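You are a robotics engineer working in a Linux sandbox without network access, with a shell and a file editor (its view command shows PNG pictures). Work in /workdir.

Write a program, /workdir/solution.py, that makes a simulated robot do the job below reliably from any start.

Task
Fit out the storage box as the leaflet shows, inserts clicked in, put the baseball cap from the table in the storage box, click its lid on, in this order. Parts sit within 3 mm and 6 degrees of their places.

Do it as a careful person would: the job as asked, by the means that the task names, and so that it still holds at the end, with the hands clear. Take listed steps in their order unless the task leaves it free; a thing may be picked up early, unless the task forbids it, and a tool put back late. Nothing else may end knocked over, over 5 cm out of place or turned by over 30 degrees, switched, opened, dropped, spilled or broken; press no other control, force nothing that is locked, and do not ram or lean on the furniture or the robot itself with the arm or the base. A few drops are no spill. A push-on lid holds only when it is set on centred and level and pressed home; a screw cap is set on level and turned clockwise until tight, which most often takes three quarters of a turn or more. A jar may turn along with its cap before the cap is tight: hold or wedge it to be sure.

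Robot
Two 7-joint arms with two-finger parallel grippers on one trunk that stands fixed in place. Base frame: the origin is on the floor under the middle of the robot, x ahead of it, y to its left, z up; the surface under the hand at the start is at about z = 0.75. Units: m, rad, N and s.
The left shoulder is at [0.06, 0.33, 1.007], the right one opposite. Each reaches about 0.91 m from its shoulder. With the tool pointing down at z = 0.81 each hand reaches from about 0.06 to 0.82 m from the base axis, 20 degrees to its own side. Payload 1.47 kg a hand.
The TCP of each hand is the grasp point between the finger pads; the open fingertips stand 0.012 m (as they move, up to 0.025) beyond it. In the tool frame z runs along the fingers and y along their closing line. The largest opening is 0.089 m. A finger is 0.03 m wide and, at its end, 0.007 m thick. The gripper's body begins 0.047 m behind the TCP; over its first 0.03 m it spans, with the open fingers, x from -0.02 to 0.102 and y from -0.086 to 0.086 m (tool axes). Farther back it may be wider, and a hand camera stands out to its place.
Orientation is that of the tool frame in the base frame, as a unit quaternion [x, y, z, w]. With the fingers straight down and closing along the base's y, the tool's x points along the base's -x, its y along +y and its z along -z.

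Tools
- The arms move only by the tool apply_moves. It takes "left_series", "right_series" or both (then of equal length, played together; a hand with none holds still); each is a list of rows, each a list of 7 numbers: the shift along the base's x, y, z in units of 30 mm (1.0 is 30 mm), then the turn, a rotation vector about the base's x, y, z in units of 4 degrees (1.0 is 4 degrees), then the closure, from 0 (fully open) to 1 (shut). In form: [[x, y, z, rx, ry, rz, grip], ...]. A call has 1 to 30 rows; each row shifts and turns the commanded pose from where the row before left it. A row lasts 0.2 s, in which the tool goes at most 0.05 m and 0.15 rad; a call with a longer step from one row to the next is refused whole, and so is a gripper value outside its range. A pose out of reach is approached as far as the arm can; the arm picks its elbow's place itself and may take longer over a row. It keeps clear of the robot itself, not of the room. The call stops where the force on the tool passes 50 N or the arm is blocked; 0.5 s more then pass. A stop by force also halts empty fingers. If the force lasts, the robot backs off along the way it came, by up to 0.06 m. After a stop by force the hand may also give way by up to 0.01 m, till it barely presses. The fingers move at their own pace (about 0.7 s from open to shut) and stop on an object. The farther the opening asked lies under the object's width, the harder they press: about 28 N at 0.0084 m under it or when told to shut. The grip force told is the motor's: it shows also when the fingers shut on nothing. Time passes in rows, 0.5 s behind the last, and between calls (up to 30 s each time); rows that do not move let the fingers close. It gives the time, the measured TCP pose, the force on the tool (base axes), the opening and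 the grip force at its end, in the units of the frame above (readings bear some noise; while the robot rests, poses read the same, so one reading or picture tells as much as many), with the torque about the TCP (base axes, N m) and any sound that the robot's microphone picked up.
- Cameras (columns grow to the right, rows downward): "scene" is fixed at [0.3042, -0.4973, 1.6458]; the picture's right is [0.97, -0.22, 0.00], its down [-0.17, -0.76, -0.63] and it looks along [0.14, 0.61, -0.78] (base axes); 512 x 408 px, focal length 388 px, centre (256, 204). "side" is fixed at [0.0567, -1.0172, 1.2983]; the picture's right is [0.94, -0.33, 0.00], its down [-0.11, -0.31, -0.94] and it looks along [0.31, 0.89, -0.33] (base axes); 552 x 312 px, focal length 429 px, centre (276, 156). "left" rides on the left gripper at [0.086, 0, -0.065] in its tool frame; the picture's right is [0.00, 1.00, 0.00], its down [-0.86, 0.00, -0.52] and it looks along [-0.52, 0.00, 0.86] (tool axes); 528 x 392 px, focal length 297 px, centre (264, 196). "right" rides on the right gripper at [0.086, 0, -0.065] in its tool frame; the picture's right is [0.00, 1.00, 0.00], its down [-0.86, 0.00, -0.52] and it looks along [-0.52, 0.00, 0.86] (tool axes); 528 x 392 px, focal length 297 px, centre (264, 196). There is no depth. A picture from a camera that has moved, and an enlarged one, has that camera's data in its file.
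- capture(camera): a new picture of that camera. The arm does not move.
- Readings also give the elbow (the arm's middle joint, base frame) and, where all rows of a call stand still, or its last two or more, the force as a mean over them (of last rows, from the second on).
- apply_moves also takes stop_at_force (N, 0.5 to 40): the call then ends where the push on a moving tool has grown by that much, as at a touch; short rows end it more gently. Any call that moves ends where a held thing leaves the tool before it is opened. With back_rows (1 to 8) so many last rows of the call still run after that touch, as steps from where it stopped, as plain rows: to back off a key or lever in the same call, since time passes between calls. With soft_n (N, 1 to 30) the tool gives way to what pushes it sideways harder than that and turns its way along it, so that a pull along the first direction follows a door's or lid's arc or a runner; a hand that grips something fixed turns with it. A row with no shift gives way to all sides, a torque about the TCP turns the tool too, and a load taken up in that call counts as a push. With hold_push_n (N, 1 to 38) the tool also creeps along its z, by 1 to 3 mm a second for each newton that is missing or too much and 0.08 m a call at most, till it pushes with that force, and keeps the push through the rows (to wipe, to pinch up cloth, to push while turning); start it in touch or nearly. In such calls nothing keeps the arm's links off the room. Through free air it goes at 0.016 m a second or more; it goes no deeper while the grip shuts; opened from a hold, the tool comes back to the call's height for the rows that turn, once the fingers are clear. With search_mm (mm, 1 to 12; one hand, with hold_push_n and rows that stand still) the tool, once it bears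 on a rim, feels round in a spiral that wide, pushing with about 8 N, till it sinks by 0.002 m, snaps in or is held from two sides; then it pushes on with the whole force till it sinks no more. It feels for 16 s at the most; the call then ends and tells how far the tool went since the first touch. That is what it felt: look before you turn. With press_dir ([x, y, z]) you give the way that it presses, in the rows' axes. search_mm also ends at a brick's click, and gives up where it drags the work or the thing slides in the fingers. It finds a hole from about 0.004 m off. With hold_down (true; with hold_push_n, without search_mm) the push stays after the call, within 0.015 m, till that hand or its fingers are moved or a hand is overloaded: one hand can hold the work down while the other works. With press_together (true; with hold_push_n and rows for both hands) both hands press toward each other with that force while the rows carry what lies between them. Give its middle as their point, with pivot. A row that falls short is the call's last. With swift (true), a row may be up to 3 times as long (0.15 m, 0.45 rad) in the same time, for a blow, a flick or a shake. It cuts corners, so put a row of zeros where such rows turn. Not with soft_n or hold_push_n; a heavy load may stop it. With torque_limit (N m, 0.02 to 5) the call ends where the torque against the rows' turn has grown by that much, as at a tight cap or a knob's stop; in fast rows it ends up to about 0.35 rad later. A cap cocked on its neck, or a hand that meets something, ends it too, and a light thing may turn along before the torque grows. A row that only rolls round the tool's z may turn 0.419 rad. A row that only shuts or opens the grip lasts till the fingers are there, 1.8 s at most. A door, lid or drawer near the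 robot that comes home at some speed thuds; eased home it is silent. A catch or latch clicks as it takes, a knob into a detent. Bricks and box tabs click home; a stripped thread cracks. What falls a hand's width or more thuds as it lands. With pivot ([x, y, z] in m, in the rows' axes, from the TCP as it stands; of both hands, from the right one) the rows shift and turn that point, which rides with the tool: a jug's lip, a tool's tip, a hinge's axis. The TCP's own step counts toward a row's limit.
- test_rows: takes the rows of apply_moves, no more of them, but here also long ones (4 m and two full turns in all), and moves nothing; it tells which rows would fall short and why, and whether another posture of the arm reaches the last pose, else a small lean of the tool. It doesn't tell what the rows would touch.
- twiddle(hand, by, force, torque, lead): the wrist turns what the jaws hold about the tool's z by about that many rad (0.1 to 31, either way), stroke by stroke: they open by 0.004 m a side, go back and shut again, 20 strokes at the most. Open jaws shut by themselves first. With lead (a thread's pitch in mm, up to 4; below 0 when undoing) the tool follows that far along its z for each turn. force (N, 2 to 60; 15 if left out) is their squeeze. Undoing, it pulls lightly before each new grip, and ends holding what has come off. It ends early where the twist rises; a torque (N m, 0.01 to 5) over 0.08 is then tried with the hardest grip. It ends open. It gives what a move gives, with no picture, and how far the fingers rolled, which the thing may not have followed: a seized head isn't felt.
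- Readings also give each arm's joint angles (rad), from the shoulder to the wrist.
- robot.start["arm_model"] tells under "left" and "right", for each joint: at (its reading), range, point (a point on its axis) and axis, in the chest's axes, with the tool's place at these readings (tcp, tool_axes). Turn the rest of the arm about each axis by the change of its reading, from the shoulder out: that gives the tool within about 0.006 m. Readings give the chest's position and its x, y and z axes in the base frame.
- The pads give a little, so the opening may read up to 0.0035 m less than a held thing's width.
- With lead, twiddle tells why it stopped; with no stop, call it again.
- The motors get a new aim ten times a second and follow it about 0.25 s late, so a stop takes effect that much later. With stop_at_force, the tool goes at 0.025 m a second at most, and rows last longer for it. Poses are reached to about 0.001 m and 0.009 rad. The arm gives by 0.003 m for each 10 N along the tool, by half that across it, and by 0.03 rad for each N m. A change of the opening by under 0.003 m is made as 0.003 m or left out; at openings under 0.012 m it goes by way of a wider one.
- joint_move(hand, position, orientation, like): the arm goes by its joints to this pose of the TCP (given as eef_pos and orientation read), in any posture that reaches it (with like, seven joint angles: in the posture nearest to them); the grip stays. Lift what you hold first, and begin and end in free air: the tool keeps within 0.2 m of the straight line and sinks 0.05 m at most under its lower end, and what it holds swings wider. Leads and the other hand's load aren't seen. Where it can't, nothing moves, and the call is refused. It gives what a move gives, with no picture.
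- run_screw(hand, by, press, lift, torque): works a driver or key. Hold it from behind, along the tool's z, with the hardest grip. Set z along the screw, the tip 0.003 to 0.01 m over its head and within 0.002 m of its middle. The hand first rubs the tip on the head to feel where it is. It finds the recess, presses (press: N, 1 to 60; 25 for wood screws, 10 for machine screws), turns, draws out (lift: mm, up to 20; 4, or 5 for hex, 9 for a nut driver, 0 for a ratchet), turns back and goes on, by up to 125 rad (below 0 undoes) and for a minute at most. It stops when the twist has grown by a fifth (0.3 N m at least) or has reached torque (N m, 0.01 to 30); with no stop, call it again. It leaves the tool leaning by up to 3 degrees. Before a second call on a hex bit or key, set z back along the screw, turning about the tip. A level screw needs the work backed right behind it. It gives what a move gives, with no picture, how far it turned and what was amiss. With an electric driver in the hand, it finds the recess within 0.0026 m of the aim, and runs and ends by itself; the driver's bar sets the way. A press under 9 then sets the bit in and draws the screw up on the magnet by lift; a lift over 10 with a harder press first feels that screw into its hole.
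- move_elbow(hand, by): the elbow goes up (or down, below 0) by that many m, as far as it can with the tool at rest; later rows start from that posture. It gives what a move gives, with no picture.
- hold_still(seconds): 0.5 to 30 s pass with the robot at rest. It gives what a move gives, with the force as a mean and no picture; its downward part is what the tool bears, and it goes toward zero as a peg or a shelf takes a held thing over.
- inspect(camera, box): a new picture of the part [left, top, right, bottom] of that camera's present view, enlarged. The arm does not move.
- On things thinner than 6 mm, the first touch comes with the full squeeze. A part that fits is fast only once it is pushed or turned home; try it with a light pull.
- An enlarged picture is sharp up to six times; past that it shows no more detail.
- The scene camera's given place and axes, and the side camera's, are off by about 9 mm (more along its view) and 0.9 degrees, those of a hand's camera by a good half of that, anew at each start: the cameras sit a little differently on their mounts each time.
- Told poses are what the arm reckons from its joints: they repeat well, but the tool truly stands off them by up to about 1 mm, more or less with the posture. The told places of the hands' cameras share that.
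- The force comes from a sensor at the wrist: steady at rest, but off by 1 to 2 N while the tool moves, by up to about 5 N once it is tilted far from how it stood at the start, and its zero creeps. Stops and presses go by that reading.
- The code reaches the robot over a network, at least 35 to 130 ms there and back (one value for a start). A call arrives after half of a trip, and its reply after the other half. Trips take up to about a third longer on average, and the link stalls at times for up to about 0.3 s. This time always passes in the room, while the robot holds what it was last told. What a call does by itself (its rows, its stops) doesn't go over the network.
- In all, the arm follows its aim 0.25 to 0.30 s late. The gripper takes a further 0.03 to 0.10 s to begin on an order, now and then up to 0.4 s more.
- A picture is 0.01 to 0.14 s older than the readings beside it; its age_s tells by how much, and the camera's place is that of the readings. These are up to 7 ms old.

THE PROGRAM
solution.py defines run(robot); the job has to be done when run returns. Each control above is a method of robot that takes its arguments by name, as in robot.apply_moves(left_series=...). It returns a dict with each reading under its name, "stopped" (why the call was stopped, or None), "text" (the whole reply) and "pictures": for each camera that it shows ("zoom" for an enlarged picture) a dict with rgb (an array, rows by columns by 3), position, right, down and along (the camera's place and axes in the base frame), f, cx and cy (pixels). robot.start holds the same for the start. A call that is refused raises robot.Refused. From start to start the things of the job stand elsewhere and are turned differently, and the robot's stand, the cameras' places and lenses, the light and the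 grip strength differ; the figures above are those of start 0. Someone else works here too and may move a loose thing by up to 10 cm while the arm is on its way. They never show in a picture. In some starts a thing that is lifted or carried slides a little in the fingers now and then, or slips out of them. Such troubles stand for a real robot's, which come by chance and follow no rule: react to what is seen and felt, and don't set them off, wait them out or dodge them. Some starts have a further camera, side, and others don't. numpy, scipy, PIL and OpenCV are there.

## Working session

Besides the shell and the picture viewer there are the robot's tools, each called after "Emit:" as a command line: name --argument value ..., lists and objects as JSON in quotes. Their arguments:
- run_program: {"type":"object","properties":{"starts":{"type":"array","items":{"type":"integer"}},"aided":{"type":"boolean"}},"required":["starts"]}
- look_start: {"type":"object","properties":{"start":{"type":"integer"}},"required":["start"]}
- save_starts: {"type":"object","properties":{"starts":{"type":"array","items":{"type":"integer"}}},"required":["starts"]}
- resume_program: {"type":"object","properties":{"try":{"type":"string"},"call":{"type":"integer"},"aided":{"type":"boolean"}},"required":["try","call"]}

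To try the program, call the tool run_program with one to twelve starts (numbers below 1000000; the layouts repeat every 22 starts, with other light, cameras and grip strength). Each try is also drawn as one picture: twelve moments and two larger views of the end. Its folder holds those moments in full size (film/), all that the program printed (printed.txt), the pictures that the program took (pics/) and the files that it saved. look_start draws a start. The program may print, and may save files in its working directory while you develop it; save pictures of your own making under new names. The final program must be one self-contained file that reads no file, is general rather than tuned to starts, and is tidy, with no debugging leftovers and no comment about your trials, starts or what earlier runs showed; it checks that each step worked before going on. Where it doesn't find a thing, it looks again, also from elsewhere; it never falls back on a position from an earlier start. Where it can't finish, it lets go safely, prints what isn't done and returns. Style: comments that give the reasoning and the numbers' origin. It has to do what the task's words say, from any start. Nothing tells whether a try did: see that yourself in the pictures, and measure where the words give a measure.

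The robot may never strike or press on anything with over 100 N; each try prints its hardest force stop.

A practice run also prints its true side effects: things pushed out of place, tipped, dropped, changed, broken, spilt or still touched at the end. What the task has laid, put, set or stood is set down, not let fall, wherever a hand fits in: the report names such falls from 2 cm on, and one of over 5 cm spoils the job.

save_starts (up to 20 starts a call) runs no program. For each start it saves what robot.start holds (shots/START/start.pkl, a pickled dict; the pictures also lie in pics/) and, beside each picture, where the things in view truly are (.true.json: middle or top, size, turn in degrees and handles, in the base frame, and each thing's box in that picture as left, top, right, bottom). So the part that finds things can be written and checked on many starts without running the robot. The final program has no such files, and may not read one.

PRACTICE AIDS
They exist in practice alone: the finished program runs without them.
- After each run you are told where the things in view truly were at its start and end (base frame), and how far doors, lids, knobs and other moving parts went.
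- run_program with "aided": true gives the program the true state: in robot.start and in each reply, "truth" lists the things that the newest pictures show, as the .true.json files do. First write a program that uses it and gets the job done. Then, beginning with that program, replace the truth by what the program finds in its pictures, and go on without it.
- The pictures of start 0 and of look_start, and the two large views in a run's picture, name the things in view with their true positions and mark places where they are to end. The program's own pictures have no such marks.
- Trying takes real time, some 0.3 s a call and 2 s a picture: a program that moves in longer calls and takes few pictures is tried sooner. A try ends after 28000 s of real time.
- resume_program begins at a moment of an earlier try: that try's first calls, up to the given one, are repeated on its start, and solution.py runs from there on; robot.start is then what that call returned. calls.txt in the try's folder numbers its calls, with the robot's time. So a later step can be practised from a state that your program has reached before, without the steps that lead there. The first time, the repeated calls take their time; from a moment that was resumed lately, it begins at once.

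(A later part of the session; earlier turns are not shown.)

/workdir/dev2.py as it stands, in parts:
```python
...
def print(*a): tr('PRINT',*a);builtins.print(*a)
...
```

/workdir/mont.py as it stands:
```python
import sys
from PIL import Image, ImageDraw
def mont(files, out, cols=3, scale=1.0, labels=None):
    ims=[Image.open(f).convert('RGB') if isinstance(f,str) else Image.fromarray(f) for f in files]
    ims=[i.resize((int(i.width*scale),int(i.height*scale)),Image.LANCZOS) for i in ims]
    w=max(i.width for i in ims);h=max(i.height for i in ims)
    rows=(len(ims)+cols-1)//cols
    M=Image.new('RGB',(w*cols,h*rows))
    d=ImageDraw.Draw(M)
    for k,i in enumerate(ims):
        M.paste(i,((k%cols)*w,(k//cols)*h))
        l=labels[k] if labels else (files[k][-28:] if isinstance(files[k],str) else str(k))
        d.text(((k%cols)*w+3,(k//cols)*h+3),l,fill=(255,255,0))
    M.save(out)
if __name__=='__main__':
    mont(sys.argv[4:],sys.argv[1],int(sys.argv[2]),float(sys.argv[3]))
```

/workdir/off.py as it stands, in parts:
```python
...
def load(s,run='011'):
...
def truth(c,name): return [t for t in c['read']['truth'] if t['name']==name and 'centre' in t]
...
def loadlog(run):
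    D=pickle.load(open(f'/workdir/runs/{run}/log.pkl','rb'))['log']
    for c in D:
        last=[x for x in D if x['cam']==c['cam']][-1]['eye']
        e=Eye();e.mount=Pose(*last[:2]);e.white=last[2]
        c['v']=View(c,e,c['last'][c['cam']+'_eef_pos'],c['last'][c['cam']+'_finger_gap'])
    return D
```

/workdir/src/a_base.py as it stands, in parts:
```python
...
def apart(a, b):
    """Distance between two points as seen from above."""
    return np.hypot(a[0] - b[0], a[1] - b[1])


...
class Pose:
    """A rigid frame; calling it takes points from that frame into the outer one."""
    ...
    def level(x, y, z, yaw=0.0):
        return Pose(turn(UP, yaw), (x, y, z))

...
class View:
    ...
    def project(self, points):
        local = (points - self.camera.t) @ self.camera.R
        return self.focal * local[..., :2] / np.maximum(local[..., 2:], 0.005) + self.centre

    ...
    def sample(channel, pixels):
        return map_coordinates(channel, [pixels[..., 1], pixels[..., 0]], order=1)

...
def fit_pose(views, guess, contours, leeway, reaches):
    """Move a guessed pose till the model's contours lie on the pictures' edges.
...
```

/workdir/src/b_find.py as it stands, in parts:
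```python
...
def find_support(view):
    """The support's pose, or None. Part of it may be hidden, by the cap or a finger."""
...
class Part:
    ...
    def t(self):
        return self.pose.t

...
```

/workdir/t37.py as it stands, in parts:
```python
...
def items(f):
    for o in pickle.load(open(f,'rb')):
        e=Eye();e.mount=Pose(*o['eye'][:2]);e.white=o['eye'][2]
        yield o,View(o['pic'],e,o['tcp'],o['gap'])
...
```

```bash
cd /workdir && cat > t46.py <<'E'
import pickle,sys,glob,numpy as np
for f in sorted(sum((glob.glob(f'runs/{r}*/log.pkl') for r in sys.argv[1:]),[])):
    D=pickle.load(open(f,'rb'))['log'];out=[];last=None
    for tag in('place_support','check_inserts','centre_support','close_lid'):
        c=[c for c in D if c['tag'].startswith(tag) and all(any(t['name']==n for t in c['read']['truth']) for n in('storage box','crown support'))]
        if not c: out.append(' '*28);continue
        b,s=[[t for t in c[-1]['read']['truth'] if t['name']==n][0] for n in('storage box','crown support')]
        d=np.subtract(s['centre'],b['centre'])[:2]*1e3;m=(np.array(b['centre'][:2])-last)*1e3 if last is not None else (0,0);last=np.array(b['centre'][:2])
        out.append('off %3.0f %3.0f box %4.0f %4.0f |'%(*d,*m))
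    print(f[5:16].ljust(12),*out)
E
python3 t46.py 037 040 041
```

```text
037_start0/  off   0   1 box    0    0 | off   3   1 box    0    0 | off   1   0 box    8   -6 | off   1   0 box   -2    2 |
037_start1/  off  -2   2 box    0    0 | off   3  -1 box    1    0 | off  -1   0 box   10   -8 | off   0   0 box   -3    2 |
037_start2/  off  -1   1 box    0    0 |                                                                                       
037_start3/  off  -1   1 box    0    0 | off   2   1 box    0    0 | off   0   1 box    8   -6 | off   0   1 box    0    0 |
040_start24  off  -2   0 box    0    0 | off   4  -1 box   -1    0 | off  -1  -1 box   10   -8 | off  -1  -1 box    7    0 |
040_start26  off  -1   2 box    0    0 | off   3   1 box    0    1 | off   0   1 box   10   -5 | off   0   0 box    6    1 |
040_start28  off   0   2 box    0    0 | off   3   2 box    0    0 | off   0   0 box    9   -5 | off   0   0 box    6    0 |
040_start30  off  -1   2 box    0    0 | off   3   0 box    0   -1 | off   0   0 box    9   -7 | off   0  -1 box    6    1 |
040_start31  off  -1   1 box    0    0 |                                                                                       
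040_start32  off  -1   1 box    0    0 | off   2   1 box   -1    0 | off   0   0 box    9   -4 | off   0   0 box    0    0 |
040_start34  off   0   1 box    0    0 | off   2   0 box    0    0 | off   1   1 box    7   -6 | off   1   0 box    7    1 |
040_start36  off  -2   2 box    0    0 | off   1   2 box    0    0 | off   0   0 box    7   -4 | off  -1   0 box    5    0 |
040_start38  off   0   0 box    0    0 | off   1  -2 box    1    0 | off  -1   0 box    8   -8 | off  -1   1 box    5   -6 |
040_start40  off   0   2 box    0    0 | off   2   1 box    0    0 | off  -1   2 box    9   -7 | off  -1   1 box    5   -2 |
040_start42  off   0   1 box    0    0 | off   3   1 box    1    0 | off   1   0 box    8   -6 | off   1   0 box    7    0 |
040_start43  off   0   2 box    0    0 |                                                                                       
041_start27  off  -1   1 box    0    0 | off   3  -4 box    6   -5 | off   1   4 box    9  -11 | off   1   3 box    6    1 |
041_start29  off  -2   0 box    0    0 | off   2  -2 box    0    0 | off   1   1 box    8   -9 | off   0   1 box    6    3 |
041_start31  off  -1   1 box    0    0 | off   4  -1 box   -2   26 | off  -1   0 box   12   -6 | off   0   0 box  -10   20 |
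041_start33  off  -1   1 box    0    0 | off   4   1 box    0    0 | off   1   0 box    9   -7 | off   0  -3 box   11   44 |
041_start35  off   0   2 box    0    0 | off   3  -3 box    2   -2 | off  -1   3 box    9   -8 | off   0   4 box    5    0 |
041_start37  off   0  -1 box    0    0 | off   4   2 box    1   -1 | off   0   0 box   10   -5 | off   1   0 box    7    1 |
041_start39  off   0   0 box    0    0 | off   5  -3 box   -6   32 | off   0   1 box   13   -7 | off   0   1 box    0    0 |
041_start41  off   0   1 box    0    0 |                                                                                       
041_start43  off  -1   2 box    0    0 | off   1   2 box    1    0 | off   0   1 box    8   -4 | off   0   1 box    6   -3 |
041_start44  off  -3   0 box    0    0 | off   4  -2 box  -10   27 | off   0  -1 box   13   -8 | off   0  -2 box    9   15 |
041_start45  off   0   1 box    0    0 | off   4   1 box    0    0 | off   0   1 box   10   -7 | off   0   1 box    6    0 |
041_start47  off  -1   1 box    0    0 | off   4   0 box   -6   29 | off  -1   0 box   12   -6 | off  -1   0 box    0    0 |
```

```bash
cd /workdir && cat > t47.py <<'E'
from off import *
ims=[]
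for run in('041_start27','041_start35','041_start45','040_start26'):
    c=[c for c in loadlog(run) if c['tag'].startswith('centre_support')][-1];v=c['v']
    g=v.rgb;lo,hi=np.percentile(v.grey,[45,97]);ims.append(np.clip((g-lo*.8)/(hi-lo*.8)*230,0,255).astype('u1')[:,90:440])
cv2.imwrite('v/a.png',cv2.resize(np.vstack([np.hstack(ims[:2]),np.hstack(ims[2:])]),None,fx=1.7,fy=1.7,interpolation=cv2.INTER_CUBIC)[...,::-1])
E
python3 t47.py
```

```text
(no output)
```

View /workdir/v/a.png

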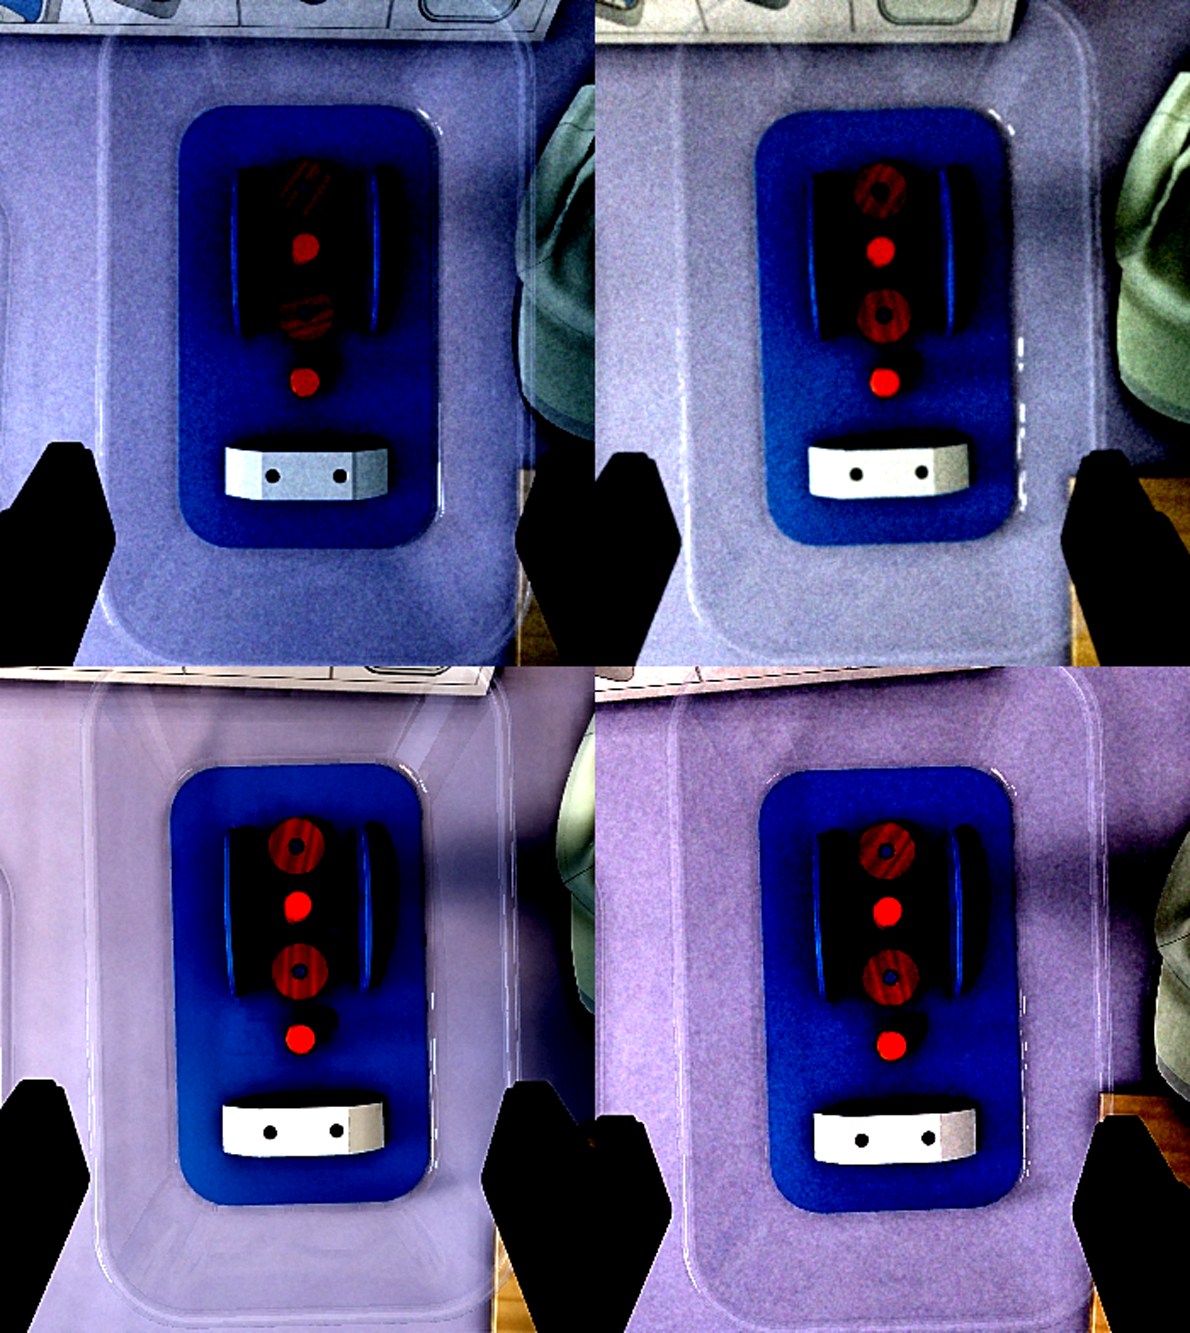

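```bash
cd /workdir && cat > t48.py <<'E'
from off import *
out=[]
for f in sorted(glob.glob('runs/0[34][701]_*/log.pkl')):
    run=f.split('/')[1]
    if run[:3] not in('037','040','041') or run=='040_start40': continue
    D=pickle.load(open(f,'rb'))['log']
    for n,c in enumerate(D):
        if c['tag'].endswith('locate_support/search/look_at') and c['tag'].startswith(('check_ins','centre_sup','place_support/lay','place_support/locate_sup')) and truth(c,'storage box') and truth(c,'crown support'):
            out.append(dict(run=run,k=n,tag=c['tag'],pic={k:c[k] for k in('rgb','right','down','along','f','cx','cy')},eye=c['eye'],tcp=c['last']['left_eef_pos'],gap=c['last']['left_finger_gap'],box=truth(c,'storage box')[0],sup=truth(c,'crown support')[0]))
pickle.dump(out,open('fitted.pkl','wb'));print(len(out))
E
python3 t48.py; cat > t49.py <<'E'
from t37 import *
rows=[];meta=[]
u=np.arange(-.016,.01601,.00025)
for o,v in items('fitted.pkl'):
    p=find_support(v)
    if p is None or p.t[2]>.757 or apart(o['sup']['centre'],o['box']['centre'])>.008: continue
    p,sh,_=fit_pose([v],p,support_contours,[0.003,0.003,0.001,0.2,0.2,1],(4,2,2))
    p=Pose.level(*p.t,p.yaw);off=p.R.T@np.r_[np.subtract(o['sup']['centre'],o['box']['centre'])[:2],0]
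    log=np.log(v.grey+10);pr=[]
    for ax,sg,half,run in((0,-1,.1072,.12),(0,1,.1072,.12),(1,-1,.1744,.055),(1,1,.1744,.055)):
        P=np.zeros((len(u),121,3));P[...,ax]=sg*(half+u[:,None])-off[ax];P[...,1-ax]=np.linspace(-run,run,121);P[...,2]=.0965-.0027
        px=v.project(p(P));g=v.sample(log,px);ok=(v.sample(v.free,px)>.99).all(0)
        d=g-gaussian_filter1d(g,14,axis=0);pr.append(np.clip(d[:,ok],-.04,.04).mean(1) if ok.sum()>10 else 0*u)
    rows.append(pr);meta.append((o['run'],o['tag'][:8],off[:2]))
pickle.dump((rows,meta),open('v/prof.pkl','wb'));R=np.array(rows);print(R.shape)
im=np.hstack([np.c_[R[:,k],np.full((len(R),4),-1)] for k in range(4)])
cv2.imwrite('v/a.png',cv2.resize(np.clip(128+im*5000,0,255).astype('u1'),None,fx=2,fy=8,interpolation=cv2.INTER_NEAREST))
E
python3 t49.py
```

```text
110
(88, 4, 129)
```

View /workdir/v/a.png

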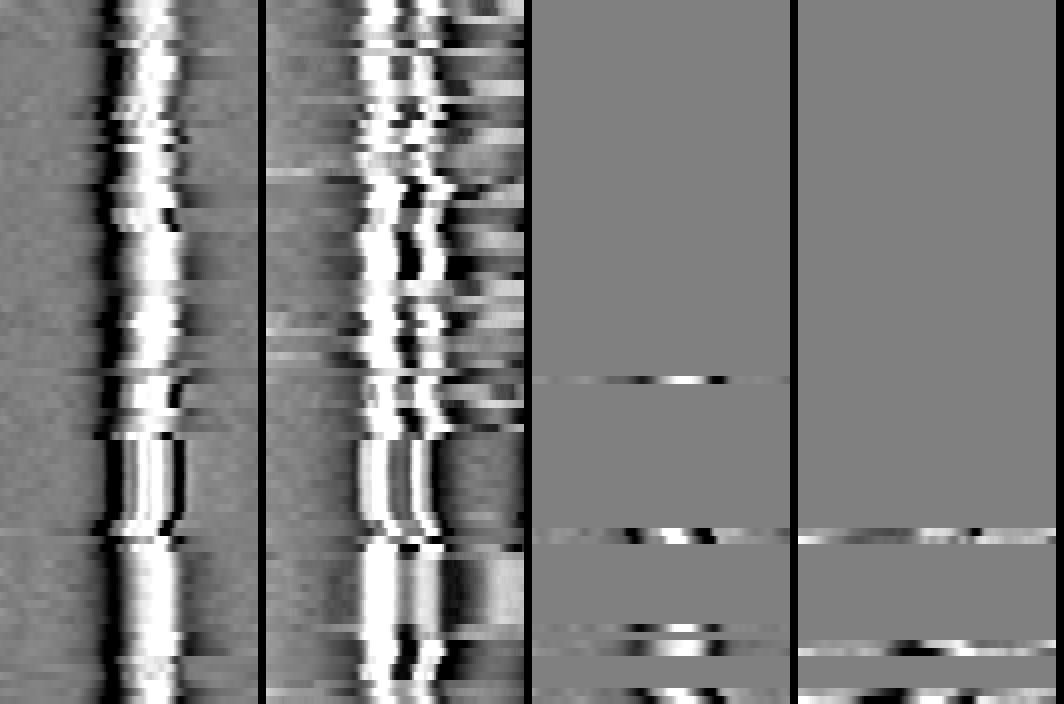

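```bash
cd /workdir && wc -l src/*.py && ls
```

```text
   417 src/a_base.py
   377 src/b_find.py
   287 src/c_arm.py
   351 src/d_plan.py
   675 src/e_job.py
  2107 total
ba.npy
ba.py
build.py
clear.pkl
col.py
crop.py
dev.py
dev2.py
ed.py
exp
fing.npy
fing.py
fitted.pkl
hands.pkl
kin.py
lay.py
lib0.py
lint.py
mont.py
off.py
peg.py
pics
pr.py
rests.pkl
runs
shots
solution.py
src
src_v1
src_v2
src_v3
src_v4
src_v5
start0
t1.py
t10.py
t11.py
t12.py
t13.py
t14.py
t15.py
t16.py
t17.py
t18.py
t19.py
t2.py
t20.py
t21.py
t22.py
t23.py
t24.py
t25.py
t26.py
t27.py
t28.py
t29.py
t3.py
t30.py
t31.out
t31.py
t32.py
t33.py
t34.py
t35.py
t36.py
t37.py
t38.py
t39.py
t4.py
t40.py
t41.py
t42.py
t43.py
t44.py
t45.py
t46.py
t47.py
t48.py
t49.py
t5.py
t6.py
t7.py
t8.py
t9.py
tv.sh
v
vis0.py
```

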